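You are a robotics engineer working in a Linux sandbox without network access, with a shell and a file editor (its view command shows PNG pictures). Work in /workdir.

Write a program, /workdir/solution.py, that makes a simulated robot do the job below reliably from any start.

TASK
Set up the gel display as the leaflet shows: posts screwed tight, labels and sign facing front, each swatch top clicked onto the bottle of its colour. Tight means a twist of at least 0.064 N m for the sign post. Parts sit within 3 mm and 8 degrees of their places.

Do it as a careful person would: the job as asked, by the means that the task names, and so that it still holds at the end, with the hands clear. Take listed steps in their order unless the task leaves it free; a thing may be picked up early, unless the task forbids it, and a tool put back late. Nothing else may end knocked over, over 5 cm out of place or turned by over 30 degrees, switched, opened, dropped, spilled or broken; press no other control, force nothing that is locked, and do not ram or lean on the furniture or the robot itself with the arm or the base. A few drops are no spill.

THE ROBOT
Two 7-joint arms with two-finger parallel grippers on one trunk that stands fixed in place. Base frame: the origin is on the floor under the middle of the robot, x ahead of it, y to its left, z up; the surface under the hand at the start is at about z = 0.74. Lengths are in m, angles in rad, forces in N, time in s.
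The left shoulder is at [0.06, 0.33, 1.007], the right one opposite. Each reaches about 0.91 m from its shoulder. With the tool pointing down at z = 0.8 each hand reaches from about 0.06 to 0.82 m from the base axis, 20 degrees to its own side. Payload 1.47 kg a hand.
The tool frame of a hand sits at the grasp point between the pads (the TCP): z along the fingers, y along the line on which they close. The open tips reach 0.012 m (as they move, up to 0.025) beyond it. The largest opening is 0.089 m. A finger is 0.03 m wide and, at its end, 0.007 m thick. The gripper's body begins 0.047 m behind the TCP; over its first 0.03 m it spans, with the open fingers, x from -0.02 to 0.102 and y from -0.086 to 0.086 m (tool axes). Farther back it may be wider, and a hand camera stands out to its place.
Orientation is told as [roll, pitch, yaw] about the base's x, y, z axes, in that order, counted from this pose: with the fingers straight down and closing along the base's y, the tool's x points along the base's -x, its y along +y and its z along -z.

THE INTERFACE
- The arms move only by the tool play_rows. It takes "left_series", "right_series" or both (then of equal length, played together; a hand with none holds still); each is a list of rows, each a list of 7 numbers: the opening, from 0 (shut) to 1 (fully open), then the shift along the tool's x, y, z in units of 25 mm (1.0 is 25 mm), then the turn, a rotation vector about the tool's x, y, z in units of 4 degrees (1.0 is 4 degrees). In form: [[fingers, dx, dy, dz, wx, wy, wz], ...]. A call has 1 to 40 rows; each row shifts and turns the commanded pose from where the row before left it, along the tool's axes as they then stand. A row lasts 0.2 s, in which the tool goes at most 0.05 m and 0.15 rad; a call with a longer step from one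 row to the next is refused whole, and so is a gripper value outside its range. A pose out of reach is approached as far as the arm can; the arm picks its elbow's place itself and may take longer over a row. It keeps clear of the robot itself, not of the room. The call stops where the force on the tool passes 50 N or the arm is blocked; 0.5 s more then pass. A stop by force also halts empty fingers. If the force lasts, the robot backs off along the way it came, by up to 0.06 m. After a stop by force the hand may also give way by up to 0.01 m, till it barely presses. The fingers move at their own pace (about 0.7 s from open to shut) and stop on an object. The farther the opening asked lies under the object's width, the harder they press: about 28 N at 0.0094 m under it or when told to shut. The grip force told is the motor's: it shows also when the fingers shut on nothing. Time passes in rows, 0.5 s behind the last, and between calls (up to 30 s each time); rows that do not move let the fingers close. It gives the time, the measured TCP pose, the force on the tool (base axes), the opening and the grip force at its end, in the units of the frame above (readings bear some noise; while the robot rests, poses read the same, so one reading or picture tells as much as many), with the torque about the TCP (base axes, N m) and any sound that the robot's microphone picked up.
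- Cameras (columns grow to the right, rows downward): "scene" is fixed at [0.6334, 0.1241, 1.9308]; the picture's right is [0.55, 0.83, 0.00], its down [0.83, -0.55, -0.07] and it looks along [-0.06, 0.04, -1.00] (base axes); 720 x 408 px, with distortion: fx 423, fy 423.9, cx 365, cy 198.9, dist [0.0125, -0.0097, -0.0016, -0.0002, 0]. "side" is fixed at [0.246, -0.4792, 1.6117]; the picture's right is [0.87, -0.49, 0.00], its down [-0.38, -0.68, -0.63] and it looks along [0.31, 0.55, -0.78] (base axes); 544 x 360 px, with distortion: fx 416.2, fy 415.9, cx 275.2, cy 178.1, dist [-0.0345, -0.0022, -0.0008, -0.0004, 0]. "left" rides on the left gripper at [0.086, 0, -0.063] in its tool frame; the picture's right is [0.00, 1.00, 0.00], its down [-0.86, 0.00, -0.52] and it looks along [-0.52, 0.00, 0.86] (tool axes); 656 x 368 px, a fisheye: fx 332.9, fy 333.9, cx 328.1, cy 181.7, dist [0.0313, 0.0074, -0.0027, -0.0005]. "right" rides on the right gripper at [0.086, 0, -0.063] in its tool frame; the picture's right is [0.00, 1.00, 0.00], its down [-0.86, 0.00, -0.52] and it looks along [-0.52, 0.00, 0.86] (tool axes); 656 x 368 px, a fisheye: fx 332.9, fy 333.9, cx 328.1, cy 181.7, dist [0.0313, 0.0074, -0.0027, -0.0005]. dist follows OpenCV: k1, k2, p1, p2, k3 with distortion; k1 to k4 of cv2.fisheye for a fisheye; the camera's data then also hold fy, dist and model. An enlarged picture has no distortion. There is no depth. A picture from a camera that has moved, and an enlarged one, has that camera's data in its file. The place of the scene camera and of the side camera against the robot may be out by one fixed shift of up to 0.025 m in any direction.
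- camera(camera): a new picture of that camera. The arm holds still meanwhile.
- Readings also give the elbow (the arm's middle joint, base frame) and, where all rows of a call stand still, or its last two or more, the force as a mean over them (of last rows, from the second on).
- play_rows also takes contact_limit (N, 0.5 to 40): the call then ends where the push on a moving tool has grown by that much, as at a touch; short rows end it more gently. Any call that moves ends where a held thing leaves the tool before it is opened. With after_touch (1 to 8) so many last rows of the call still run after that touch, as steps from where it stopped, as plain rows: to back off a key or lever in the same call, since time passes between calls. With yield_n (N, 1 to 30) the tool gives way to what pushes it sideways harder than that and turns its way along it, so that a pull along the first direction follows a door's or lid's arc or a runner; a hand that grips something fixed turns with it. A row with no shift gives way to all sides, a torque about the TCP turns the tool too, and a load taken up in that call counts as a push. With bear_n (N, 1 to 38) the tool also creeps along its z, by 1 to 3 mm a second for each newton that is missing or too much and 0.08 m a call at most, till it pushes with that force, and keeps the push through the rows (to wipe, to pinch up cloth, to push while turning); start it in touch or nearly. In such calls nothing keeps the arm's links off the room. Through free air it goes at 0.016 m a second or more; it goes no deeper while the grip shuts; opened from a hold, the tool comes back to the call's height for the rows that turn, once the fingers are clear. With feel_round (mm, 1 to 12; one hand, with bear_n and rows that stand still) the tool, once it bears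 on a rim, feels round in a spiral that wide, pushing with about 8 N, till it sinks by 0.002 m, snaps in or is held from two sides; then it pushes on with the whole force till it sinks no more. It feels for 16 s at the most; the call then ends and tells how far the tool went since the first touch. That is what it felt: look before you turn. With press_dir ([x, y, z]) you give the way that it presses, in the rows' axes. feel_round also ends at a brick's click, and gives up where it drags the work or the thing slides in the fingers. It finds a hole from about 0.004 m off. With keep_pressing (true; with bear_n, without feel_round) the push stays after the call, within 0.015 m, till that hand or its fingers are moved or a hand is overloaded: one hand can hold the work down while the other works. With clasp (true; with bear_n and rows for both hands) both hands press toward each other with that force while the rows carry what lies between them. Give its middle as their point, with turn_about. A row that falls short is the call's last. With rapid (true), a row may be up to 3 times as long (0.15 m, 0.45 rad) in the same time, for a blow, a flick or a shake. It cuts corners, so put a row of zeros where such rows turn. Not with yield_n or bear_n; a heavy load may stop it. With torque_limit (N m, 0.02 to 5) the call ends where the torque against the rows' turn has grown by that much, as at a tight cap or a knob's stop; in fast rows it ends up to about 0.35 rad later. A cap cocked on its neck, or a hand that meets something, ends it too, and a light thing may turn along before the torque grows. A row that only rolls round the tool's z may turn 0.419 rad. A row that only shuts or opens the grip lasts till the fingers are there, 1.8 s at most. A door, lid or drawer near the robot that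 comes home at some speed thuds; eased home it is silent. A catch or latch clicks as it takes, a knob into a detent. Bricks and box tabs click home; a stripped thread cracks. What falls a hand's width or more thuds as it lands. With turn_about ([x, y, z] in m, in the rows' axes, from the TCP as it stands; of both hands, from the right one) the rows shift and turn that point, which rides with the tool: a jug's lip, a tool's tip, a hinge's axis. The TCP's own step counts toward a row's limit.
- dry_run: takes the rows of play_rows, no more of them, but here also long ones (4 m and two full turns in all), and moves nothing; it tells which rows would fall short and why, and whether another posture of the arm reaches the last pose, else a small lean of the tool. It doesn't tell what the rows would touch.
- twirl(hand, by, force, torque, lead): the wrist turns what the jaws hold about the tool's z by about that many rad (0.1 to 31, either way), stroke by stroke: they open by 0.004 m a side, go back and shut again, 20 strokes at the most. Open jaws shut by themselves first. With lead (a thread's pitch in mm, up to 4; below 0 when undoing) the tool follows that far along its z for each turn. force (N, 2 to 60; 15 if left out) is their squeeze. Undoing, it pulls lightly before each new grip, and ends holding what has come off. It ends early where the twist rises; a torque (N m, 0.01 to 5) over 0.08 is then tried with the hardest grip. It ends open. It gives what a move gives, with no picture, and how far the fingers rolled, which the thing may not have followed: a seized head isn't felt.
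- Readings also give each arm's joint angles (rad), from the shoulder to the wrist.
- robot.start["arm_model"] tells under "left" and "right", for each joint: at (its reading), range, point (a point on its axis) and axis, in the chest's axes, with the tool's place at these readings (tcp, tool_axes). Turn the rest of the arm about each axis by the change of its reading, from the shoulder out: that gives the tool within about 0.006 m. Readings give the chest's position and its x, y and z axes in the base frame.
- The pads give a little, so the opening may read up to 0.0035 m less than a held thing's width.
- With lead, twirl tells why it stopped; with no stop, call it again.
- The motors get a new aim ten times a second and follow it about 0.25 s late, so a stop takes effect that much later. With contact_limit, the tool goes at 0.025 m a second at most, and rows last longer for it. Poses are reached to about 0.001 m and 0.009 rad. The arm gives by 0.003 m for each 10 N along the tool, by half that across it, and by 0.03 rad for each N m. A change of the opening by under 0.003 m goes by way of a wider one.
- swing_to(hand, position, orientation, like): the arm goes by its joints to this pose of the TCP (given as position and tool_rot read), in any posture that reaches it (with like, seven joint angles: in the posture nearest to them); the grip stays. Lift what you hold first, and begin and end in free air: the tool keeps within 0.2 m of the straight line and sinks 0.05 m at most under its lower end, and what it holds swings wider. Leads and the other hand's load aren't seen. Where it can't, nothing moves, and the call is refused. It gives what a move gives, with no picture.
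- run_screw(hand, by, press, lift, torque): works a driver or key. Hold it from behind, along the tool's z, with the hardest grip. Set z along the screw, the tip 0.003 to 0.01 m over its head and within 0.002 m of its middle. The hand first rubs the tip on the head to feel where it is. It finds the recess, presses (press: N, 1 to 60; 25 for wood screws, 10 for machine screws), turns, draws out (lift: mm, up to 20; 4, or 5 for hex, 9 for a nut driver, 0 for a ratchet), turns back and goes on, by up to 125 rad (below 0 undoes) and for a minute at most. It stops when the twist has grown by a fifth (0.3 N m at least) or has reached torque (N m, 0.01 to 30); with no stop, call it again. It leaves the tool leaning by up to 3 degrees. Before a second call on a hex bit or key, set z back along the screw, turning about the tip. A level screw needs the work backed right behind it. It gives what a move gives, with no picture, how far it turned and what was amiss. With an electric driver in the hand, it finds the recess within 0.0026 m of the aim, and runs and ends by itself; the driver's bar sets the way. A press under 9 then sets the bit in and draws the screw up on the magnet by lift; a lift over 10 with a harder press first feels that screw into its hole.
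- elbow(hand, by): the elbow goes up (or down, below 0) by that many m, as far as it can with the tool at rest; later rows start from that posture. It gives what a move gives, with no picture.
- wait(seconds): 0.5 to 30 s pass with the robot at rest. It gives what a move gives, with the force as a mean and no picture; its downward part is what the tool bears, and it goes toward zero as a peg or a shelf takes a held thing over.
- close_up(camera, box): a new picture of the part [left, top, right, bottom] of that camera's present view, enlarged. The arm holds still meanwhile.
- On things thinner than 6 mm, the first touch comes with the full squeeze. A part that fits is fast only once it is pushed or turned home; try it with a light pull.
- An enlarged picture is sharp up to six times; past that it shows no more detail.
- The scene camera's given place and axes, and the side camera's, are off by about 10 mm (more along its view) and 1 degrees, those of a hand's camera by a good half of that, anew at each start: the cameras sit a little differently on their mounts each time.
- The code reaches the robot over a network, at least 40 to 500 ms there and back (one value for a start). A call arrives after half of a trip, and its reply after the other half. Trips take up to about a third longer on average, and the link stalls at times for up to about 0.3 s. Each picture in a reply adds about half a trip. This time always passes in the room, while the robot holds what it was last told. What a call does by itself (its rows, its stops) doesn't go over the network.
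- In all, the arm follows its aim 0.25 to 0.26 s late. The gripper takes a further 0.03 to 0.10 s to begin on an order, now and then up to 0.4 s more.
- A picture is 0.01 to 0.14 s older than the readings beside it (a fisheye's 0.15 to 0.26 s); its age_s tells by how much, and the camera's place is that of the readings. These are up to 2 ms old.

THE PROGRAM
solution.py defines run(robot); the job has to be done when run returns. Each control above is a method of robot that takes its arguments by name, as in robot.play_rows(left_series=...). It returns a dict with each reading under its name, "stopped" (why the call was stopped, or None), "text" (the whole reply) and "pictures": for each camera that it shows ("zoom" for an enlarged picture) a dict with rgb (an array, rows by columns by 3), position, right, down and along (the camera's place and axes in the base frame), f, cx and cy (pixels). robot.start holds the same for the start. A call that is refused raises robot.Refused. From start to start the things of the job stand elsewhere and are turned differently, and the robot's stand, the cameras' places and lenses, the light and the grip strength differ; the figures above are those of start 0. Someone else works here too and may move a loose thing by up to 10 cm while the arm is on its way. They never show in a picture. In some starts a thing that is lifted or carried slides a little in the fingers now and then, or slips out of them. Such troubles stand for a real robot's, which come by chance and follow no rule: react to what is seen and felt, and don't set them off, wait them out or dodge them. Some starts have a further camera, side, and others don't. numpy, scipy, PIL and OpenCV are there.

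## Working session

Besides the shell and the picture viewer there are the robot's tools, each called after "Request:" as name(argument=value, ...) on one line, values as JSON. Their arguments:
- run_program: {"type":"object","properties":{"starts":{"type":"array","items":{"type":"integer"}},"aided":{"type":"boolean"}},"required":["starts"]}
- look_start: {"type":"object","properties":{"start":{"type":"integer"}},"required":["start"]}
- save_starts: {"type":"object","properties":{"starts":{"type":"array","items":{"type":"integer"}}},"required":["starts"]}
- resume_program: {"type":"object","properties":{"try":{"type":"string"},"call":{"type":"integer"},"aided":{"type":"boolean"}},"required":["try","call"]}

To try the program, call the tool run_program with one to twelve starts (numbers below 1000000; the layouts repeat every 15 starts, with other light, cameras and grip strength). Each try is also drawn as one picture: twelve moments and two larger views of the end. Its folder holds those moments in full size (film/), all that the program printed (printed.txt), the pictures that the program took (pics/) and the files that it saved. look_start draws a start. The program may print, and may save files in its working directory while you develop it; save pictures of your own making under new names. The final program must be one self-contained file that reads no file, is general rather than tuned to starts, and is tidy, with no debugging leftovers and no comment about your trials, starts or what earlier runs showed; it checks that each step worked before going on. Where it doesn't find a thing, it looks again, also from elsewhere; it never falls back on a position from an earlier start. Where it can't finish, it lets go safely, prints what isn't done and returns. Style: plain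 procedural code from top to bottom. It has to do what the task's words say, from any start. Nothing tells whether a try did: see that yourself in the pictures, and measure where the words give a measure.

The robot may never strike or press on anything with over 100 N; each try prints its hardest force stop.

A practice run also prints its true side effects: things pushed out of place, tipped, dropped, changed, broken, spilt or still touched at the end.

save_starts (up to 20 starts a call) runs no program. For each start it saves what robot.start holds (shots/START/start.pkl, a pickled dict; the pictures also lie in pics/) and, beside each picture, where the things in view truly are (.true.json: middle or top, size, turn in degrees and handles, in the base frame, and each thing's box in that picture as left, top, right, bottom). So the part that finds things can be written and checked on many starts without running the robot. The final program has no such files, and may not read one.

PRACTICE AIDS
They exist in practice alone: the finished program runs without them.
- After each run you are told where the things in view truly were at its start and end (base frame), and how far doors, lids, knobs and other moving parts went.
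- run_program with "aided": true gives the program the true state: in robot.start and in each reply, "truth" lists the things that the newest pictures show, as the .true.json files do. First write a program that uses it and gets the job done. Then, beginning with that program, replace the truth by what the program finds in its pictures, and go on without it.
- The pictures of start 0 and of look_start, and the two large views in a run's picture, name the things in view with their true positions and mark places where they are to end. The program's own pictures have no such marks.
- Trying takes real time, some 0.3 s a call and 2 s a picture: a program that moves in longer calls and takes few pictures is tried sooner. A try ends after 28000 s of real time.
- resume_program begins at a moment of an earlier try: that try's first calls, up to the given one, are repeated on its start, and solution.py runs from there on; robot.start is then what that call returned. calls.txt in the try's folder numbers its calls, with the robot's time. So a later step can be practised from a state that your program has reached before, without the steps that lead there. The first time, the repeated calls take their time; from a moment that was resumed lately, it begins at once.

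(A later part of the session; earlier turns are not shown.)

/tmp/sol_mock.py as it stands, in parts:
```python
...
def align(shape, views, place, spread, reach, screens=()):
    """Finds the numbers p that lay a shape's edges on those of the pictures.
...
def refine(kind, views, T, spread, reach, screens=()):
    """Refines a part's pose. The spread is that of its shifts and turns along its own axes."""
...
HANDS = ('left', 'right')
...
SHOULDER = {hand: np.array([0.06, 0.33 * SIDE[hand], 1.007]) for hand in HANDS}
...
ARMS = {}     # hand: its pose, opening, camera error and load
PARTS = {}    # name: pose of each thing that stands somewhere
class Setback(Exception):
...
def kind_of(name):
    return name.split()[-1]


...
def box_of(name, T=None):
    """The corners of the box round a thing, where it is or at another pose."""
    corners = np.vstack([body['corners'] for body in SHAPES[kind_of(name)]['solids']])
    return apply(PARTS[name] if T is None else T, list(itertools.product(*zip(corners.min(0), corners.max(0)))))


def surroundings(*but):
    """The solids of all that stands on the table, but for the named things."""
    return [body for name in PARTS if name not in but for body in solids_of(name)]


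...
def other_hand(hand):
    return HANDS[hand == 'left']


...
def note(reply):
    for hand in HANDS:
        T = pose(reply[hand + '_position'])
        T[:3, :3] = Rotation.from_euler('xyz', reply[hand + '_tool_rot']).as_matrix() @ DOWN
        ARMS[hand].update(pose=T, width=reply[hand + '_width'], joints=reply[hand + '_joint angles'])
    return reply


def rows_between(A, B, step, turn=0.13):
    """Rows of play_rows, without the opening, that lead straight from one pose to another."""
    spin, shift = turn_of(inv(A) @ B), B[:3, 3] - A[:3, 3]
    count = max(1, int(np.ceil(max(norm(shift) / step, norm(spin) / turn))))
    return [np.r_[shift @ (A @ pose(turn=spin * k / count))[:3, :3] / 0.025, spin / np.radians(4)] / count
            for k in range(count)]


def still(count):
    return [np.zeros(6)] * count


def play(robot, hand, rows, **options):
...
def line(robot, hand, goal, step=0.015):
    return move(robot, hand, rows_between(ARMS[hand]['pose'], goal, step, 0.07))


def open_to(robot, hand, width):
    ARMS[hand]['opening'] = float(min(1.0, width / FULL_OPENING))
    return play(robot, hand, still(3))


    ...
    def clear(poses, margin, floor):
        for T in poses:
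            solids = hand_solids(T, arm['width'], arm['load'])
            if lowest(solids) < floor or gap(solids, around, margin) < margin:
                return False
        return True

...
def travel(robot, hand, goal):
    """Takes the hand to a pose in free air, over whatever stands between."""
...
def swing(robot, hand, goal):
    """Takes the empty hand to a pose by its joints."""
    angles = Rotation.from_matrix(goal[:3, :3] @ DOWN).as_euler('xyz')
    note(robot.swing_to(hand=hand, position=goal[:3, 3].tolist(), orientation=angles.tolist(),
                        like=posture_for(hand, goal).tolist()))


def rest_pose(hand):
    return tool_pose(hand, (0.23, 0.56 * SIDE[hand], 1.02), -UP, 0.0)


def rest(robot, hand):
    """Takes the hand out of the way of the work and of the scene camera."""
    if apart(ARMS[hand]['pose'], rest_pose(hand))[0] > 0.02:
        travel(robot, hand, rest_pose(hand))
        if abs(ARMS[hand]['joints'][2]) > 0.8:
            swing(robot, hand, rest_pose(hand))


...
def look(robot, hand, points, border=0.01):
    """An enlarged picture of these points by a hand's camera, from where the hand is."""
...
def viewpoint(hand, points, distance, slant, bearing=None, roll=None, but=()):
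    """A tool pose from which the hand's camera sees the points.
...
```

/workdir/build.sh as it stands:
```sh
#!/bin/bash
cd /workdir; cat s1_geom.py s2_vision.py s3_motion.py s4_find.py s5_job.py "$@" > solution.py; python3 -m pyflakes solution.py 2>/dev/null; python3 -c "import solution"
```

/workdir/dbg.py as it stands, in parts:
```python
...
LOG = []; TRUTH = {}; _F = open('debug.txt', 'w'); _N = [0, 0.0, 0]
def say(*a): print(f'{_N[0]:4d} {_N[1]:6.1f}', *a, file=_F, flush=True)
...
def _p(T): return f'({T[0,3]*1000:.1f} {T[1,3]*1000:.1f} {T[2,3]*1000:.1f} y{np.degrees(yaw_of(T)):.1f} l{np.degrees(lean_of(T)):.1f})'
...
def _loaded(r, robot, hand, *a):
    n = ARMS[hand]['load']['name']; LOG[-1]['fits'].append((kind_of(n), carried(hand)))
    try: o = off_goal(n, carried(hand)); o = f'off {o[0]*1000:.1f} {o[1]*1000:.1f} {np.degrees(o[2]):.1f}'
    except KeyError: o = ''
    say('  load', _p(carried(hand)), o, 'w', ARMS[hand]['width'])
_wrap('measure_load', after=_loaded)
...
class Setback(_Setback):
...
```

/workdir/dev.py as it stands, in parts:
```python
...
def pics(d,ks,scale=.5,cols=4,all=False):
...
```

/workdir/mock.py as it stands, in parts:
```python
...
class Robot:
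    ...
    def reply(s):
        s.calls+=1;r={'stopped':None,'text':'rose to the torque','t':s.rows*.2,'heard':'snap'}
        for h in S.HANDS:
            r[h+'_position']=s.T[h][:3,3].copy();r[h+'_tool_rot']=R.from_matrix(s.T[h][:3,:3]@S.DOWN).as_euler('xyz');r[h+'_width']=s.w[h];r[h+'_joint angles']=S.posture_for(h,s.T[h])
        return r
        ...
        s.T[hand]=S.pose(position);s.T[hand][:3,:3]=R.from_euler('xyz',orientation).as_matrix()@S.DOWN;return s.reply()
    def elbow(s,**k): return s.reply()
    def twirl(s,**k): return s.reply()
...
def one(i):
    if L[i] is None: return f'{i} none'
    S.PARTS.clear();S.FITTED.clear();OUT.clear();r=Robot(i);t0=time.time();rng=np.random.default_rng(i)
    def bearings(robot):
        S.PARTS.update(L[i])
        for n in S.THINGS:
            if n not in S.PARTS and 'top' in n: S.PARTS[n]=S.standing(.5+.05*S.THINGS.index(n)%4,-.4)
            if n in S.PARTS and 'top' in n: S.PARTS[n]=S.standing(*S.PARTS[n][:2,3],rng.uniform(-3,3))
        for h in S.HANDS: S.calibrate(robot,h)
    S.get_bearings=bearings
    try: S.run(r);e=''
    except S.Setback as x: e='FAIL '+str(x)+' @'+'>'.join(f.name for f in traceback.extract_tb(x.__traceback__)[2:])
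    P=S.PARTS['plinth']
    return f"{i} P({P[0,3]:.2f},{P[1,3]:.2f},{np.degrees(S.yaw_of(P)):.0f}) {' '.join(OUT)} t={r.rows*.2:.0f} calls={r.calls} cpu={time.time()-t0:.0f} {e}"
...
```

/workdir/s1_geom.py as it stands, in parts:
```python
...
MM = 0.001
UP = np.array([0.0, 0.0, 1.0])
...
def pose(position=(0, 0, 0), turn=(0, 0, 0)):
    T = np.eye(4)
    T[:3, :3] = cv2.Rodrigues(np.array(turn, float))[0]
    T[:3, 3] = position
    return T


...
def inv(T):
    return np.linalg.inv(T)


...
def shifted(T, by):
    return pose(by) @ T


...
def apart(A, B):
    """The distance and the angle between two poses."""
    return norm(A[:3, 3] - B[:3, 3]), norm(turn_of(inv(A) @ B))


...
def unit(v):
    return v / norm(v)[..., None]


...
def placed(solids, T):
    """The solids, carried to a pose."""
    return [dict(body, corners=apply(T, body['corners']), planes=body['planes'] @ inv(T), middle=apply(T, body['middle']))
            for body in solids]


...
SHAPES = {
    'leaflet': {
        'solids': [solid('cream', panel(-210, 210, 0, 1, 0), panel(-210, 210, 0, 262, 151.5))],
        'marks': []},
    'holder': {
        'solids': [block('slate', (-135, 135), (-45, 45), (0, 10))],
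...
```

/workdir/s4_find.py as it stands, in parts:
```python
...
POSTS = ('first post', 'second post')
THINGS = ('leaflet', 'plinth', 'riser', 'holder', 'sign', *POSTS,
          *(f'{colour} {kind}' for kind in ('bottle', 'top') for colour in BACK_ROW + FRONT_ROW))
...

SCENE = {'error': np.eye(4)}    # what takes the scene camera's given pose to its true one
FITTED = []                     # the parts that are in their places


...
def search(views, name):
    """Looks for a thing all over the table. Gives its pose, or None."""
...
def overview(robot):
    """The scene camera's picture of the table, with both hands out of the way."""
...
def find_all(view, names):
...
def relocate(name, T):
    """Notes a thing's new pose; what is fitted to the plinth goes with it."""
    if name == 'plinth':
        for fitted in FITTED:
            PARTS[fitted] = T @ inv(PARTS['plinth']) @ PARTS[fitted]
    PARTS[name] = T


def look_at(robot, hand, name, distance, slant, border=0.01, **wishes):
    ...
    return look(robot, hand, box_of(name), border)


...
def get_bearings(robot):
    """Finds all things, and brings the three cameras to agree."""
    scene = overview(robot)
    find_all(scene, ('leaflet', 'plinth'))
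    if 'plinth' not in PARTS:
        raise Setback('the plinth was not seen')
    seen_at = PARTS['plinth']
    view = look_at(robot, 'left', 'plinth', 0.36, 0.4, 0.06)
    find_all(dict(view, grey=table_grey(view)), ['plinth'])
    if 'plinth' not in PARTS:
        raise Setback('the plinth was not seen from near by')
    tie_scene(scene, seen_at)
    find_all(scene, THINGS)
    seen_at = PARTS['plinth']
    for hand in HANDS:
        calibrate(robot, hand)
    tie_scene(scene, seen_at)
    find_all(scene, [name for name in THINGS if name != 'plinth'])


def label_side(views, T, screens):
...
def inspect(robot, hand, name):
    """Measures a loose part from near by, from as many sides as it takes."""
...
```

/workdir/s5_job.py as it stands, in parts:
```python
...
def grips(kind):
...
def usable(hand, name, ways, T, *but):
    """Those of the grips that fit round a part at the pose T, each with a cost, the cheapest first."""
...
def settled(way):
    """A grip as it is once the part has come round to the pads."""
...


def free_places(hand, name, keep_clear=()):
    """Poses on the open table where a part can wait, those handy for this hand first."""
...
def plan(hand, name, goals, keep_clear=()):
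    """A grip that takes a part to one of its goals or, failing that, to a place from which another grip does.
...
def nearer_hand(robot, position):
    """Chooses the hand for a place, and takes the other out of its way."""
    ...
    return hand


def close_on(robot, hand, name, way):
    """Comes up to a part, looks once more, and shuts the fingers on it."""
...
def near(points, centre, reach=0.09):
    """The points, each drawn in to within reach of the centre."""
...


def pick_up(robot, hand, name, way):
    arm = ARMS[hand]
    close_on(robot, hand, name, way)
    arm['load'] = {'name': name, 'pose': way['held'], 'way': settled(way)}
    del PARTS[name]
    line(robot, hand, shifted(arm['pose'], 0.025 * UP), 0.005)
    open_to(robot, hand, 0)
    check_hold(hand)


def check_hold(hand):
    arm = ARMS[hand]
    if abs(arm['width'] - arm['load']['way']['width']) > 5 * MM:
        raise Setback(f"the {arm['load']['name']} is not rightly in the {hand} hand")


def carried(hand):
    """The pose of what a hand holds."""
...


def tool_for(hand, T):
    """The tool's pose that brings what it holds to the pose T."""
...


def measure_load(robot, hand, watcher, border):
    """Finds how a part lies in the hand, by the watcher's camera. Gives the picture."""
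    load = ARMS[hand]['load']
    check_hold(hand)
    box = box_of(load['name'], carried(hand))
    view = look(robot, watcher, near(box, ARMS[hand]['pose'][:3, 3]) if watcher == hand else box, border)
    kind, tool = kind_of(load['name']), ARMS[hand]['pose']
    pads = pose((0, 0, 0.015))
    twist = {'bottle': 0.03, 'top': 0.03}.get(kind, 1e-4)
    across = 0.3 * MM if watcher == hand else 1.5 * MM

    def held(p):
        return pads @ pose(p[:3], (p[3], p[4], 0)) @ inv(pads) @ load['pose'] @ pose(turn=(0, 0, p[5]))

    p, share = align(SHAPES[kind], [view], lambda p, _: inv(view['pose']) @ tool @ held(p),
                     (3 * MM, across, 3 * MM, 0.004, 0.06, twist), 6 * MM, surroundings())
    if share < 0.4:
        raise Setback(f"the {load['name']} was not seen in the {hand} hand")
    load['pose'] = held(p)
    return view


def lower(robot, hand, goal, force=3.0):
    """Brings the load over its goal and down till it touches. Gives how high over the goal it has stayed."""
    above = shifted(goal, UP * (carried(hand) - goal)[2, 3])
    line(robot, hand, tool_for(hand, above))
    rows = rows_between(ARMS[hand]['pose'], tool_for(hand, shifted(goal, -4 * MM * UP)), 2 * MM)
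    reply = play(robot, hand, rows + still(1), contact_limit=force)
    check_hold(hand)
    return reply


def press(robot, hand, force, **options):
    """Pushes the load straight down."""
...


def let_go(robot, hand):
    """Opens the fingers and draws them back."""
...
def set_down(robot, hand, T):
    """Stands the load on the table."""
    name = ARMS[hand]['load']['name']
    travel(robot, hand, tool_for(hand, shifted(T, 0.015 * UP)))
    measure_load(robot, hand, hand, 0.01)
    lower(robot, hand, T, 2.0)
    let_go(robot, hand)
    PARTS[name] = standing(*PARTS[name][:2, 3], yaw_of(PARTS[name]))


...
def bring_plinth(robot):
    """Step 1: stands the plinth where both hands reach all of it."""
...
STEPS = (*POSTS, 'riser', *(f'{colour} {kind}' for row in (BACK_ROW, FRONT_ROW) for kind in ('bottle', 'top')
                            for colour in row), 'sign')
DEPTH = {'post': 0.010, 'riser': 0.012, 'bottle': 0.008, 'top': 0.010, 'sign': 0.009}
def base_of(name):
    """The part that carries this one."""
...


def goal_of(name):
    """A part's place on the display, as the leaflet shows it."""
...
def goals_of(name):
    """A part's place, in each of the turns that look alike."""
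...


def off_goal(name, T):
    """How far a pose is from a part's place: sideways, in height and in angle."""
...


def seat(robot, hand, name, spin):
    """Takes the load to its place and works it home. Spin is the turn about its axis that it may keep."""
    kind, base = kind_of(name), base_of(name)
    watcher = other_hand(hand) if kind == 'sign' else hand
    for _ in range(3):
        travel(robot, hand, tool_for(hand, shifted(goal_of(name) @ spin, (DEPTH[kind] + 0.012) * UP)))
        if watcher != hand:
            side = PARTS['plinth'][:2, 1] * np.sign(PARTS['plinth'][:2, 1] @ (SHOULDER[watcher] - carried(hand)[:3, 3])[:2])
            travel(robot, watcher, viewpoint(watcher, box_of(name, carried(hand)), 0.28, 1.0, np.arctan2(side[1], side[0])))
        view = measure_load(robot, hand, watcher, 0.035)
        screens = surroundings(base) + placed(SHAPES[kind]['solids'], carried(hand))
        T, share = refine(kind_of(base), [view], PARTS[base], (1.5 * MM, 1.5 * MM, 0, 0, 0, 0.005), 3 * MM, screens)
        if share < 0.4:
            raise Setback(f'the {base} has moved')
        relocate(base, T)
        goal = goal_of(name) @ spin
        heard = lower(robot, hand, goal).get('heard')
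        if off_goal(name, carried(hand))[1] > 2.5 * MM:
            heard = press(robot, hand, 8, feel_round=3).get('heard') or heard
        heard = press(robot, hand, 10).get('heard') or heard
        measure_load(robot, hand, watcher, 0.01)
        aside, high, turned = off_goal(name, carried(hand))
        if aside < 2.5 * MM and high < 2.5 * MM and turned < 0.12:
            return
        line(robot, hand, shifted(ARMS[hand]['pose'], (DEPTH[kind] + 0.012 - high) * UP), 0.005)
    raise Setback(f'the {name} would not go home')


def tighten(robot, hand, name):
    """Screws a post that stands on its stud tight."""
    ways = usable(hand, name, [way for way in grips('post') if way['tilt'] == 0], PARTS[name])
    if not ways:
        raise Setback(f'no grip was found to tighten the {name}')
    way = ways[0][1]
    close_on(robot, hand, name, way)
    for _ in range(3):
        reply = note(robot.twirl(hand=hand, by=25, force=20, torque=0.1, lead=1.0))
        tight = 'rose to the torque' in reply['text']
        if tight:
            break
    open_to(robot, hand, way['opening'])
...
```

```bash
cd /workdir; python3 - <<'EOF'
import re
s=open('s5_job.py').read()
a=s.index("def pick_up("); b=s.index("def check_hold(")
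s=s[:a]+'''def pick_up(robot, hand, name, way):
    arm = ARMS[hand]
    close_on(robot, hand, name, way)
    short = (inv(arm['pose']) @ PARTS.pop(name) @ way['pose'])[:3, 3]
    arm['load'] = {'name': name, 'pose': shifted(way['held'], short * (1, 0, 1)), 'way': settled(way)}
    line(robot, hand, shifted(arm['pose'], 0.025 * UP), 0.005)
    open_to(robot, hand, 0)
    check_hold(hand)


'''+s[b:]
a=s.index("def measure_load("); b=s.index("def lower(")
s=s[:a]+'''def measure_load(robot, hand, watcher, border):
    """Finds how a part lies in the hand, by the watcher's camera. Gives the picture and that pose."""
    load = ARMS[hand]['load']
    check_hold(hand)
    box = box_of(load['name'], carried(hand))
    view = look(robot, watcher, near(box, ARMS[hand]['pose'][:3, 3]) if watcher == hand else box, border)
    kind, tool = kind_of(load['name']), ARMS[hand]['pose']
    pads, down, fixed = pose((0, 0, 0.015)), unit(-UP @ tool[:3, :3] * (1, 0, 1)), 1e-6
    twist = 0.03 if kind in ('bottle', 'top') else fixed
    across, along = (0.3 * MM, fixed) if watcher == hand else (1.5 * MM, 3 * MM)

    def held(p):
        shift = p[0] * down + (0, p[1], 0) + p[2] * np.cross((0, 1, 0), down)
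        return pads @ pose(shift, (p[3], p[4], 0)) @ inv(pads) @ load['pose'] @ pose(turn=(0, 0, p[5]))

    p, share = align(SHAPES[kind], [view], lambda p, _: inv(view['pose']) @ tool @ held(p),
                     (3 * MM, across, along, 0.004, 0.03, twist), 6 * MM, surroundings())
    if share < 0.4:
        raise Setback(f"the {load['name']} was not seen in the {hand} hand")
    return view, held(p)


'''+s[b:]
s=s.replace('''    measure_load(robot, hand, hand, 0.01)
    lower(robot, hand, T, 2.0)''','''    ARMS[hand]['load']['pose'] = measure_load(robot, hand, hand, 0.01)[1]
    lower(robot, hand, T, 2.0)''')
a=s.index("def seat(")
s=s[:a]+'''def seat(robot, hand, name, spin):
    """Takes the load to its place and works it home. Spin is the turn about its axis that it may keep."""
    kind, base, arm = kind_of(name), base_of(name), ARMS[hand]
    watcher = other_hand(hand) if kind == 'sign' else hand
    for _ in range(3):
        travel(robot, hand, tool_for(hand, shifted(goal_of(name) @ spin, (DEPTH[kind] + 0.012) * UP)))
        if watcher != hand:
            side = PARTS['plinth'][:2, 1] * np.sign(PARTS['plinth'][:2, 1] @ (SHOULDER[watcher] - carried(hand)[:3, 3])[:2])
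            travel(robot, watcher, viewpoint(watcher, box_of(name, carried(hand)), 0.28, 1.0, np.arctan2(side[1], side[0])))
        view, arm['load']['pose'] = measure_load(robot, hand, watcher, 0.035)
        screens = surroundings(base) + placed(SHAPES[kind]['solids'], carried(hand))
        T, share = refine(kind_of(base), [view], PARTS[base], (1.5 * MM, 1.5 * MM, 0, 0, 0, 0.005), 3 * MM, screens)
        if share < 0.4:
            raise Setback(f'the {base} has moved')
        relocate(base, T)
        sounds = [lower(robot, hand, goal_of(name) @ spin).get('heard')]
        if off_goal(name, carried(hand))[1] > 2.5 * MM:
            sounds.append(press(robot, hand, 8, feel_round=3).get('heard'))
        sounds.append(press(robot, hand, 10).get('heard'))
        if kind == 'top' and not any(sounds):
            sounds.append(press(robot, hand, 18).get('heard'))
        aside, high, _ = off_goal(name, arm['pose'] @ arm['load']['pose'])
        seen_high = off_goal(name, arm['pose'] @ measure_load(robot, hand, watcher, 0.01)[1])[1]
        if any(sounds) if kind == 'top' else aside < 5.5 * MM and high < 4 * MM and seen_high < 5 * MM:
            return
        rows = rows_between(arm['pose'], shifted(arm['pose'], (DEPTH[kind] + 0.012 - high) * UP), 3 * MM)
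        if play(robot, hand, rows + still(2), contact_limit=14)['stopped']:
            press(robot, hand, 10)
            return
    raise Setback(f'the {name} would not go home')


def confirm(robot, hand, name):
    """Checks by sight that a part which was just let go stands in its place."""
    kind = kind_of(name)
    view = look(robot, hand, near(box_of(name), ARMS[hand]['pose'][:3, 3], 0.13))
    spin = {'post': 0, 'bottle': 0.05, 'top': 0.05}.get(kind, 0.01)
    T, share = refine(kind, [view], goal_of(name), (1.5 * MM, 1.5 * MM, 0, 0, 0, spin), 4 * MM, surroundings(name))
    aside, _, turned = off_goal(name, T)
    if share < 0.45 or aside > 4 * MM or turned > 0.2:
        raise Setback(f'the {name} does not stand in its place')
    PARTS[name] = T


def tighten(robot, name):
    """Screws a post that stands on its stud tight."""
    hand = nearer_hand(robot, PARTS[name][:3, 3])
    ways = usable(hand, name, [way for way in grips('post') if way['tilt'] == 0], PARTS[name])
    if not ways:
        raise Setback(f'no grip was found to tighten the {name}')
    way = ways[0][1]
    close_on(robot, hand, name, way)
    tight = any('rose to the torque' in note(robot.twirl(hand=hand, by=25, force=20, torque=0.1, lead=1.0))['text']
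                for _ in range(3))
    open_to(robot, hand, way['opening'])
    line(robot, hand, shifted(ARMS[hand]['pose'], 0.06 * UP), 0.008)
    if not tight:
        raise Setback(f'the {name} did not get tight')
    TIGHT.append(name)
    view = look_at(robot, hand, 'plinth', 0.3, 0.5, 0.02)
    T, share = refine('plinth', [view], PARTS['plinth'], (5 * MM, 5 * MM, 0, 0, 0, 0.03), 0.01, surroundings('plinth'))
    if share < 0.6:
        raise Setback('the plinth has moved')
    relocate('plinth', T)
    PARTS[name] = goal_of(name)


def install(robot, name):
    """Fetches a part and fits it."""
    for _ in range(4):
        if name not in PARTS:
            raise Setback(f'the {name} was not seen')
        hand = nearer_hand(robot, PARTS[name][:3, 3])
        inspect(robot, hand, name)
        way, place, final = plan(hand, name, goals_of(name))
        pick_up(robot, hand, name, way)
        if final:
            seat(robot, hand, name, inv(goal_of(name)) @ place)
            let_go(robot, hand)
            confirm(robot, hand, name)
            FITTED.append(name)
            rest(robot, other_hand(hand))
            return
        set_down(robot, hand, place)
    raise Setback(f'the {name} could not be brought to its place')


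def survey(robot):
    """Finds anew the plinth and all that is not yet fitted to it."""
    scene = overview(robot)
    T, share = refine('plinth', [scene], PARTS['plinth'], (0.01, 0.01, 0, 0, 0, 0.1), 0.03, surroundings('plinth'))
    if share < 0.7:
        T = search([scene], 'plinth')
    if T is None:
        raise Setback('the plinth was not seen')
    if apart(T, PARTS['plinth'])[0] > 3 * MM or apart(T, PARTS['plinth'])[1] > 0.02:
        relocate('plinth', T)
    find_all(scene, [name for name in STEPS if name not in FITTED])


def free_hand(robot, hand):
    """Stands what a hand still holds on the table, and takes the hand up."""
    arm = ARMS[hand]
    note(robot.wait(seconds=0.5))
    if arm['load'] and arm['width'] < 5 * MM:
        arm['load'] = None
    if arm['load']:
        name = arm['load']['name']
        for T in itertools.islice(free_places(hand, name), 300):
            if usable(hand, name, [arm['load']['way']], T):
                return set_down(robot, hand, T)
        raise Setback(f'no place was found to put down the {name}')


def work(robot):
    """Does the steps that are still open, in the leaflet's order."""
    if 'riser' not in FITTED:
        bring_plinth(robot)
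    for name in STEPS:
        if name not in FITTED:
            install(robot, name)
        if name in POSTS and name not in TIGHT:
            tighten(robot, name)


def run(robot):
    for hand in HANDS:
        ARMS[hand] = {'opening': 1.0, 'error': np.eye(4), 'grey': np.ones(3), 'load': None}
    note(robot.start)
    for hand in HANDS:
        swing(robot, hand, rest_pose(hand))
    setbacks = []
    while setbacks.count(len(FITTED + TIGHT)) < 3:
        try:
            for hand in HANDS:
                free_hand(robot, hand)
            (survey if SCENE['tied'] else get_bearings)(robot)
            work(robot)
            break
        except (Setback, robot.Refused) as setback:
            print('Setback:', setback)
            setbacks.append(len(FITTED + TIGHT))
    for hand in HANDS:
        free_hand(robot, hand)
        rest(robot, hand)
    open_steps = [name for name in STEPS if name not in FITTED or name in POSTS and name not in TIGHT]
    print('Not done: ' + ', '.join(open_steps) if open_steps else 'The display is set up.')
'''
open('s5_job.py','w').write(s)
s=open('s4_find.py').read()
s=s.replace('''SCENE = {'error': np.eye(4)}    # what takes the scene camera's given pose to its true one
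FITTED = []                     # the parts that are in their places
''','''SCENE = {'error': np.eye(4), 'tied': False}    # what takes the scene camera's given pose to its true one
FITTED = []                                    # the parts that are in their places
TIGHT = []                                     # the posts that are screwed tight
''')
s=s.replace('''    find_all(scene, [name for name in THINGS if name != 'plinth'])
''','''    find_all(scene, [name for name in THINGS if name != 'plinth'])
    SCENE['tied'] = True
''')
open('s4_find.py','w').write(s)
s=open('dbg.py').read()
s=s.replace('''    n = ARMS[hand]['load']['name']; LOG[-1]['fits'].append((kind_of(n), carried(hand)))
    try: o = off_goal(n, carried(hand));''','''    C = ARMS[hand]['pose'] @ r[1]; n = ARMS[hand]['load']['name']; LOG[-1]['fits'].append((kind_of(n), C))
    try: o = off_goal(n, C);''').replace("say('  load', _p(carried(hand)), o,","say('  load', _p(C), o,")
open('dbg.py','w').write(s)
s=open('mock.py').read()
s=s.replace("    def elbow(s","    def wait(s,**k): return s.reply()\n    def elbow(s").replace("S.FITTED.clear();","S.FITTED.clear();S.TIGHT.clear();")
open('mock.py','w').write(s)
EOF
./build.sh; export OMP_NUM_THREADS=1; python3 mock.py 0 13; ./build.sh dbg.py
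```

```text
0 P(0.46,0.04,-160) greTl teaB pliPl firP10 firPl secP10 secP risR30 risR redB10 oraB yelB greB redT oraT yelT greTl teaB bluB purB pinB teaT bluT purT pinT sigS22 t=1055 calls=539 cpu=18 
13 P(0.49,0.02,-172) firP10 firP secP10 secP risR40 risR redB oraB yelB greB redT oraT yelT greT teaB bluB purB pinB teaT bluT purT pinT sigS15 t=865 calls=468 cpu=15 
The display is set up.
The display is set up.
```

```bash
cd /workdir; ls runs | tail -4; tail -5 solution.py; grep -c "def confirm" solution.py
```

```text
015_start13
015_start8
017_start0
017_start13
    try: _run(_Spy(robot))
    except Exception as e:
        say(_tb.format_exc()); print('ERROR', repr(e))
    finally:
        _pk.dump(LOG, open('log.pkl', 'wb')); say('cpu', round(_time.process_time() - t0))
1
```

Request:
run_program(starts=[13,0,1,8], aided=true)

```text
start 13: the program ran to its end; ended at 208 s after 66 calls; force stops 0; side effects: none; picture: runs/018_start13/film.png
truly, at the start (base frame, m): display plinth middle [0.491, 0.022, 0.757], turned -172.0 degrees; display sign middle [0.795, -0.212, 0.777], turned -91.0 degrees; display riser middle [0.905, 0.254, 0.761], turned -1.0 degrees; red gel bottle middle [0.747, 0.378, 0.776], turned -72.0 degrees; orange gel bottle middle [0.528, 0.246, 0.776], turned -92.0 degrees; yellow gel bottle middle [0.705, 0.085, 0.776], turned 97.0 degrees; green gel bottle middle [0.548, 0.451, 0.776], turned 26.0 degrees; teal gel bottle middle [0.686, 0.186, 0.776], turned -65.0 degrees; blue gel bottle middle [0.697, 0.253, 0.776], turned -67.0 degrees; purple gel bottle middle [0.589, 0.312, 0.776], turned -95.0 degrees; pink gel bottle middle [0.581, 0.382, 0.776], turned -74.0 degrees; sign post middle [0.74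, -0.166, 0.829], turned -91.0 degrees; sign post middle [0.739, -0.256, 0.829], turned -91.0 degrees; red swatch top middle [0.517, -0.264, 0.758], turned 30.0 degrees; orange swatch top middle [0.753, -0.388, 0.758], turned -74.0 degrees; yellow swatch top middle [0.623, -0.113, 0.758], turned -163.0 degrees
truly, at the end (base frame, m): display plinth middle [0.491, 0.022, 0.757], turned -172.0 degrees; display sign middle [0.795, -0.212, 0.777], turned -91.0 degrees; display riser middle [0.905, 0.254, 0.761], turned -1.0 degrees; red gel bottle middle [0.747, 0.378, 0.776], turned -72.0 degrees; orange gel bottle middle [0.528, 0.246, 0.776], turned -92.0 degrees; yellow gel bottle middle [0.705, 0.085, 0.776], turned 97.0 degrees; green gel bottle middle [0.548, 0.451, 0.776], turned 26.0 degrees; teal gel bottle middle [0.686, 0.186, 0.776], turned -65.0 degrees; blue gel bottle middle [0.697, 0.253, 0.776], turned -67.0 degrees; purple gel bottle middle [0.589, 0.312, 0.776], turned -95.0 degrees; pink gel bottle middle [0.581, 0.382, 0.776], turned -74.0 degrees; sign post middle [0.74, -0.166, 0.829], turned -91.0 degrees; sign post middle [0.739, -0.256, 0.829], turned -91.0 degrees; red swatch top middle [0.517, -0.264, 0.758], turned 30.0 degrees; orange swatch top middle [0.753, -0.388, 0.758], turned -74.0 degrees; yellow swatch top middle [0.623, -0.113, 0.758], turned -163.0 degrees
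Setback: the first post has moved
Setback: the first post has moved
Setback: the first post has moved
Not done: first post, second post, riser, red bottle, orange bottle, yellow bottle, green bottle, red top, orange top, yellow top, green top, teal bottle, blue bottle, purple bottle, pink bottle, teal top, blue top, purple top, pink top, sign

start 0: the program ran to its end; ended at 621 s after 187 calls; force stops 0; side effects: none; picture: runs/018_start0/film.png
truly, at the start (base frame, m): display plinth middle [0.716, 0.171, 0.757], turned -173.0 degrees; display sign middle [0.795, -0.126, 0.777], turned -82.0 degrees; display riser middle [0.834, 0.529, 0.761], turned 106.0 degrees; red gel bottle middle [0.763, 0.357, 0.776], turned -90.0 degrees; orange gel bottle middle [0.527, 0.378, 0.776], turned -68.0 degrees; yellow gel bottle middle [0.726, 0.303, 0.776], turned -77.0 degrees; green gel bottle middle [0.739, 0.405, 0.776], turned -8.0 degrees; teal gel bottle middle [0.534, 0.223, 0.776], turned -94.0 degrees; blue gel bottle middle [0.681, 0.382, 0.776], turned -80.0 degrees; purple gel bottle middle [0.734, 0.488, 0.776], turned -92.0 degrees; pink gel bottle middle [0.674, 0.503, 0.776], turned -58.0 degrees; sign post middle [0.733, -0.09, 0.829], turned -82.0 degrees; sign post middle [0.746, -0.179, 0.829], turned -82.0 degrees; red swatch top middle [0.552, -0.122, 0.758], turned -108.0 degrees; orange swatch top middle [0.665, -0.291, 0.758], turned -58.0 degrees; yellow swatch top middle [0.66, -0.047, 0.758], turned 55.0 degrees
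truly, at the end (base frame, m): display plinth middle [0.453, 0.06, 0.757], turned -171.0 degrees; display sign middle [0.795, -0.126, 0.777], turned -82.0 degrees; display riser middle [0.834, 0.529, 0.761], turned 106.0 degrees; red gel bottle middle [0.763, 0.357, 0.776], turned -90.0 degrees; orange gel bottle middle [0.527, 0.378, 0.776], turned -68.0 degrees; yellow gel bottle middle [0.726, 0.303, 0.776], turned -77.0 degrees; green gel bottle middle [0.739, 0.405, 0.776], turned -8.0 degrees; teal gel bottle middle [0.372, 0.218, 0.776], turned 1.0 degrees; blue gel bottle middle [0.681, 0.382, 0.776], turned -80.0 degrees; purple gel bottle middle [0.734, 0.488, 0.776], turned -92.0 degrees; pink gel bottle middle [0.674, 0.503, 0.776], turned -58.0 degrees; sign post middle [0.733, -0.09, 0.829], turned -82.0 degrees; sign post middle [0.571, 0.016, 0.842], turned -67.0 degrees; red swatch top middle [0.552, -0.122, 0.758], turned -108.0 degrees; orange swatch top middle [0.665, -0.291, 0.758], turned -58.0 degrees; yellow swatch top middle [0.66, -0.047, 0.758], turned 55.0 degrees
Setback: the second post has moved
Setback: the second post has moved
Setback: the second post has moved
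Not done: second post, riser, red bottle, orange bottle, yellow bottle, green bottle, red top, orange top, yellow top, green top, teal bottle, blue bottle, purple bottle, pink bottle, teal top, blue top, purple top, pink top, sign

start 1: the program ran to its end; ended at 552 s after 160 calls; force stops 0; side effects: none; picture: runs/018_start1/film.png
truly, at the start (base frame, m): display plinth middle [0.68, 0.199, 0.757], turned 178.0 degrees; display sign middle [0.868, -0.134, 0.777], turned -82.0 degrees; display riser middle [0.844, 0.455, 0.761], turned -107.0 degrees; red gel bottle middle [0.74, 0.48, 0.776], turned -75.0 degrees; orange gel bottle middle [0.667, 0.383, 0.776], turned -98.0 degrees; yellow gel bottle middle [0.732, 0.328, 0.776], turned -91.0 degrees; green gel bottle middle [0.649, 0.559, 0.776], turned -87.0 degrees; teal gel bottle middle [0.558, 0.322, 0.776], turned -82.0 degrees; blue gel bottle middle [0.742, 0.386, 0.776], turned -12.0 degrees; purple gel bottle middle [0.567, 0.399, 0.776], turned 44.0 degrees; pink gel bottle middle [0.699, 0.582, 0.776], turned -100.0 degrees; sign post middle [0.806, -0.097, 0.829], turned -82.0 degrees; sign post middle [0.819, -0.186, 0.829], turned -82.0 degrees; red swatch top middle [0.597, -0.083, 0.758], turned -96.0 degrees; orange swatch top middle [0.59, -0.201, 0.758], turned 157.0 degrees; yellow swatch top middle [0.703, -0.016, 0.758], turned -112.0 degrees
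truly, at the end (base frame, m): display plinth middle [0.493, 0.017, 0.757], turned -160.0 degrees; display sign middle [0.868, -0.134, 0.777], turned -82.0 degrees; display riser middle [0.844, 0.455, 0.761], turned -107.0 degrees; red gel bottle middle [0.74, 0.48, 0.776], turned -75.0 degrees; orange gel bottle middle [0.667, 0.383, 0.776], turned -98.0 degrees; yellow gel bottle middle [0.732, 0.328, 0.776], turned -91.0 degrees; green gel bottle middle [0.649, 0.559, 0.776], turned -87.0 degrees; teal gel bottle middle [0.558, 0.322, 0.776], turned -82.0 degrees; blue gel bottle middle [0.742, 0.386, 0.776], turned -12.0 degrees; purple gel bottle middle [0.567, 0.399, 0.776], turned 44.0 degrees; pink gel bottle middle [0.699, 0.582, 0.776], turned -100.0 degrees; sign post middle [0.806, -0.097, 0.829], turned -82.0 degrees; sign post middle [0.368, -0.26, 0.819], turned -26.0 degrees; red swatch top middle [0.597, -0.083, 0.758], turned -96.0 degrees; orange swatch top middle [0.59, -0.201, 0.758], turned 157.0 degrees; yellow swatch top middle [0.703, -0.016, 0.758], turned -112.0 degrees
Setback: the left hand was stopped: stopped in row 1 (left hand): the held thing left the tool; the commanded pose is now the measured one
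Setback: the first post would not go home
Setback: the first post has moved
Not done: first post, second post, riser, red bottle, orange bottle, yellow bottle, green bottle, red top, orange top, yellow top, green top, teal bottle, blue bottle, purple bottle, pink bottle, teal top, blue top, purple top, pink top, sign

start 8: the program ran to its end; ended at 395 s after 128 calls; force stops 0; side effects: none; picture: runs/018_start8/film.png
truly, at the start (base frame, m): display plinth middle [0.664, -0.119, 0.757], turned -7.0 degrees; display sign middle [0.794, -0.427, 0.777], turned -100.0 degrees; display riser middle [0.908, 0.276, 0.761], turned -12.0 degrees; red gel bottle middle [0.792, 0.163, 0.776], turned -81.0 degrees; orange gel bottle middle [0.514, 0.155, 0.776], turned -97.0 degrees; yellow gel bottle middle [0.774, 0.11, 0.776], turned -72.0 degrees; green gel bottle middle [0.505, 0.249, 0.776], turned -39.0 degrees; teal gel bottle middle [0.662, 0.132, 0.776], turned -125.0 degrees; blue gel bottle middle [0.709, 0.069, 0.776], turned -135.0 degrees; purple gel bottle middle [0.633, 0.284, 0.776], turned -124.0 degrees; pink gel bottle middle [0.711, 0.346, 0.776], turned 82.0 degrees; sign post middle [0.747, -0.374, 0.829], turned -100.0 degrees; sign post middle [0.732, -0.462, 0.829], turned -100.0 degrees; red swatch top middle [0.487, -0.336, 0.758], turned -97.0 degrees; orange swatch top middle [0.667, -0.45, 0.758], turned -93.0 degrees; yellow swatch top middle [0.667, -0.266, 0.758], turned -99.0 degrees
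truly, at the end (base frame, m): display plinth middle [0.488, -0.02, 0.757], turned -11.0 degrees; display sign middle [0.794, -0.427, 0.777], turned -100.0 degrees; display riser middle [0.908, 0.276, 0.761], turned -12.0 degrees; red gel bottle middle [0.792, 0.163, 0.776], turned -81.0 degrees; orange gel bottle middle [0.514, 0.155, 0.776], turned -97.0 degrees; yellow gel bottle middle [0.774, 0.11, 0.776], turned -72.0 degrees; green gel bottle middle [0.505, 0.249, 0.776], turned -39.0 degrees; teal gel bottle middle [0.662, 0.132, 0.776], turned -125.0 degrees; blue gel bottle middle [0.709, 0.069, 0.776], turned -135.0 degrees; purple gel bottle middle [0.633, 0.284, 0.776], turned -124.0 degrees; pink gel bottle middle [0.711, 0.346, 0.776], turned 82.0 degrees; sign post middle [0.747, -0.374, 0.829], turned -100.0 degrees; sign post middle [0.732, -0.462, 0.829], turned -100.0 degrees; red swatch top middle [0.487, -0.336, 0.758], turned -97.0 degrees; orange swatch top middle [0.667, -0.45, 0.758], turned -93.0 degrees; yellow swatch top middle [0.667, -0.266, 0.758], turned -99.0 degrees
Setback: the first post has moved
Setback: the first post has moved
Setback: the first post has moved
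Not done: first post, second post, riser, red bottle, orange bottle, yellow bottle, green bottle, red top, orange top, yellow top, green top, teal bottle, blue bottle, purple bottle, pink bottle, teal top, blue top, purple top, pink top, sign
```

```bash
cd /workdir; for s in 13 0 8; do echo == $s; grep -E "post|SETBACK" runs/018_start$s/debug.txt | cut -c1-150 | tail -12; done; echo; sed -n '/INSTALL first/,$p' runs/018_start1/debug.txt | cut -c1-210
```

```text
== 13
  48  158.9   refine inspect post pic22 share 0.82 d [-0.3  0.5  0. ] 0.0
  48  158.9  inspected first post (744.3 -262.3 750.0 y0.0 l0.0) true (739 -256 750 y-91 l0)
  48  158.9  close_on right first post cost 10 roll -0.17
  51  166.4   refine close_on post pic23 share 0.21 d [-2.6  3.2  0. ] 0.0
  51  166.4 SETBACK the first post has moved close_on<pick_up<install<work
  58  175.8 INSTALL first post
  60  191.3   refine inspect post pic28 share 0.83 d [-3.8  7.6  0. ] 0.0
  60  191.3   refine inspect post pic28 share 0.85 d [-1.8  2.6  0. ] 0.0
  60  191.3  inspected first post (743.4 -260.8 750.0 y0.0 l0.0) true (739 -256 750 y-91 l0)
  60  191.3  close_on right first post cost 10 roll -0.17
  63  198.9   refine close_on post pic29 share 0.93 d [-4.3  4.8  0. ] 0.0
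  63  198.9 SETBACK the first post has moved close_on<pick_up<install<work
== 0
 168  570.8   refine inspect post pic56 share 0.81 d [-0.  0.  0.] 0.0
 168  570.8  inspected second post (741.5 -95.0 750.0 y0.0 l0.0) true (733 -90 750 y-82 l0)
 168  570.8  close_on right second post cost 10 roll -0.20
 171  578.2   refine close_on post pic57 share 0.16 d [-1.9  2.9  0. ] 0.0
 171  578.2 SETBACK the second post has moved close_on<pick_up<install<work
 178  587.9 INSTALL second post
 181  604.3   refine inspect post pic62 share 0.79 d [-2.5 -0.9  0. ] 0.0
 181  604.3   refine inspect post pic62 share 0.80 d [-0.  0.  0.] 0.0
 181  604.3  inspected second post (741.5 -94.9 750.0 y0.0 l0.0) true (733 -90 750 y-82 l0)
 181  604.3  close_on right second post cost 10 roll -0.20
 184  611.7   refine close_on post pic63 share 0.17 d [-1.9  2.9  0. ] 0.0
 184  611.7 SETBACK the second post has moved close_on<pick_up<install<work
== 8
 108  341.4   refine inspect post pic41 share 0.84 d [-0.3  0.4  0. ] 0.0
 108  341.4  inspected first post (737.9 -469.3 750.0 y0.0 l0.0) true (732 -462 750 y-100 l0)
 108  341.4  close_on right first post cost 10 roll 0.06
 111  350.6   refine close_on post pic42 share 0.38 d [6.1 2.7 0. ] 0.0
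 111  350.6 SETBACK the first post has moved close_on<pick_up<install<work
 118  359.4 INSTALL first post
 122  377.5   refine inspect post pic47 share 0.84 d [-5.   7.4  0. ] 0.0
 122  377.5   refine inspect post pic47 share 0.86 d [-0.2  0.3  0. ] 0.0
 122  377.5  inspected first post (737.8 -469.3 750.0 y0.0 l0.0) true (732 -462 750 y-100 l0)
 122  377.5  close_on right first post cost 10 roll 0.06
 125  385.8   refine close_on post pic48 share 0.31 d [5.7 3.  0. ] 0.0
 125  385.8 SETBACK the first post has moved close_on<pick_up<install<work

 106  364.3 INSTALL first post
 108  373.9   refine inspect post pic40 share 0.94 d [-7.4 10.7  0. ] 0.0
 108  373.9   refine inspect post pic40 share 0.99 d [-0.7  0.9  0. ] 0.0
 108  373.9  inspected first post (819.0 -187.4 750.0 y0.0 l0.0) true (819 -186 750 y-82 l0)
 108  373.9  close_on right first post cost 20 roll -0.09
 111  381.9   refine close_on post pic41 share 0.81 d [-1.   0.3  0. ] 0.0
 112  386.5   play_rows play<close_on<pick_up {'contact_limit': 5} z 0.8867 F [0.0, -0.6, 0.6] w 0.0293
 113  388.4   width 0.0139 err [1.7 1.4 0. ]
 117  397.9   align measure_load pic42 share 0.92 p [ -0.1   0.2   0.    3.4 -32.8   0. ]
 117  397.9   load (610.5 -6.6 789.1 y20.7 l2.1) off 7.9 24.1 2.1 w 0.0139
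 117  397.9   refine seat plinth pic42 share 0.96 d [-0.3  0.1  0. ] 0.1
 119  403.1   play_rows play<lower<seat {'contact_limit': 3.0} z 0.9107 F [0.2, 0.6, -0.1] w 0.0139 stopped=stopped in row 11 (right hand): the force on the tool changed by as much as was asked; the
 120  420.6   play_rows play<press<seat {'bear_n': 8, 'feel_round': 3} z 0.9094 F [0.3, -1.8, 7.5] w 0.0139 the right tool went since the first touch=[0.0, 0.0021, -0.0013]
 121  422.7   play_rows play<press<seat {'bear_n': 10} z 0.9094 F [0.9, -1.7, 9.2] w 0.0139
 122  422.7   align measure_load pic43 share 0.97 p [ 2.1  0.1  0.  -7.3 -1.5 -0. ]
 122  422.7   load (619.9 -0.5 771.2 y20.0 l1.0) off 3.7 6.2 1.0 w 0.0139
 123  425.6   play_rows play<seat<install {'contact_limit': 14} z 0.9154 F [-0.9, 0.2, -1.2] w 0.0139
 125  428.4   align measure_load pic44 share 0.92 p [ -1.3  -0.    0.   -5.4 -63.    0. ]
 125  428.4   load (610.4 -8.2 788.5 y20.5 l3.6) off 8.5 23.5 3.6 w 0.0139
 125  428.4   refine seat plinth pic44 share 0.96 d [0.1 0.  0. ] 0.0
 127  433.4   play_rows play<lower<seat {'contact_limit': 3.0} z 0.9093 F [-1.0, 0.0, 0.5] w 0.0139 stopped=stopped in row 10 (right hand): the force on the tool changed by as much as was asked; the
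 128  450.9   play_rows play<press<seat {'bear_n': 8, 'feel_round': 3} z 0.9084 F [0.4, -2.3, 7.6] w 0.0139 the right tool went since the first touch=[0.0003, 0.0021, -0.0012]
 129  453.0   play_rows play<press<seat {'bear_n': 10} z 0.9081 F [1.2, -2.6, 9.4] w 0.0139
 130  453.0   align measure_load pic45 share 0.97 p [ 2.  -0.   0.  -1.9 24.  -0. ]
 130  453.0   load (622.1 0.8 771.8 y19.9 l1.8) off 6.1 6.8 1.8 w 0.0139
 131  455.9   play_rows play<seat<install {'contact_limit': 14} z 0.9138 F [0.1, 0.4, 0.0] w 0.0139
 133  458.7   align measure_load pic46 share 0.94 p [ -0.8  -0.    0.   -0.5 -53.6   0. ]
 133  458.7   load (611.9 -7.3 789.0 y20.4 l3.1) off 6.9 24.0 3.1 w 0.0139
 133  458.7   refine seat plinth pic46 share 0.94 d [-0.1 -0.   0. ] 0.0
 135  463.8   play_rows play<lower<seat {'contact_limit': 3.0} z 0.9079 F [-0.5, -0.5, 1.8] w 0.0139 stopped=stopped in row 10 (right hand): the force on the tool changed by as much as was asked; the
 136  481.2   play_rows play<press<seat {'bear_n': 8, 'feel_round': 3} z 0.9069 F [0.5, 0.1, 7.6] w 0.0139 the right tool went since the first touch=[0.0021, 0.0016, -0.0012]
 137  483.4   play_rows play<press<seat {'bear_n': 10} z 0.9069 F [0.0, 0.3, 9.2] w 0.0139
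 138  483.4   align measure_load pic47 share 0.98 p [ 3.2 -0.4 -0.  -1.9 28.4 -0. ]
 138  483.4   load (622.7 1.4 770.2 y20.1 l1.9) off 7.0 5.2 1.9 w 0.0139
 139  486.3   play_rows play<seat<install {'contact_limit': 14} z 0.9116 F [0.4, -0.9, -0.5] w 0.0139
 139  486.3 SETBACK the first post would not go home seat<install<work
 141  489.1  set_down (370.0 -260.0 740.0 y60.0 l0.0)
 143  497.5   align measure_load pic48 share 0.96 p [-1.6  0.1  0.   4.7 62.3  0. ]
 143  497.5   load (371.9 -253.9 758.1 y60.1 l3.2) off 351.0 -6.9 3.2 w 0.0139
 145  502.7   play_rows play<lower<set_down {'contact_limit': 2.0} z 0.8731 F [-0.6, -0.3, 0.9] w 0.0139 stopped=stopped in row 11 (right hand): the force on the tool changed by as much as was asked; the
 152  515.0   refine survey plinth pic52 share 1.00 d [0.3 0.1 0. ] 0.0
 152  515.0 found missing [] (492.4 16.5 740.0 y-159.7 l0.0)
 152  515.0 INSTALL first post
 154  532.8   refine inspect post pic53 share 0.85 d [-3.5 10.5  0. ] 0.0
 154  532.8   refine inspect post pic53 share 0.83 d [-1.1  1.5  0. ] 0.0
 154  532.8  inspected first post (810.5 -104.0 750.0 y0.0 l0.0) true (806 -97 750 y-82 l0)
 154  532.8  close_on right first post cost 30 roll 0.04
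 157  540.8   refine close_on post pic54 share 0.13 d [-1.8 -2.9  0. ] 0.0
 157  540.8 SETBACK the first post has moved close_on<pick_up<install<work
 160  552.1 cpu 56
```

```bash
cd /workdir; python3 - <<'EOF'
from dev import *
pics('runs/018_start1',[40,41,42,43,44,48,53,54],scale=.6)
EOF
```

```text
(no output)
```

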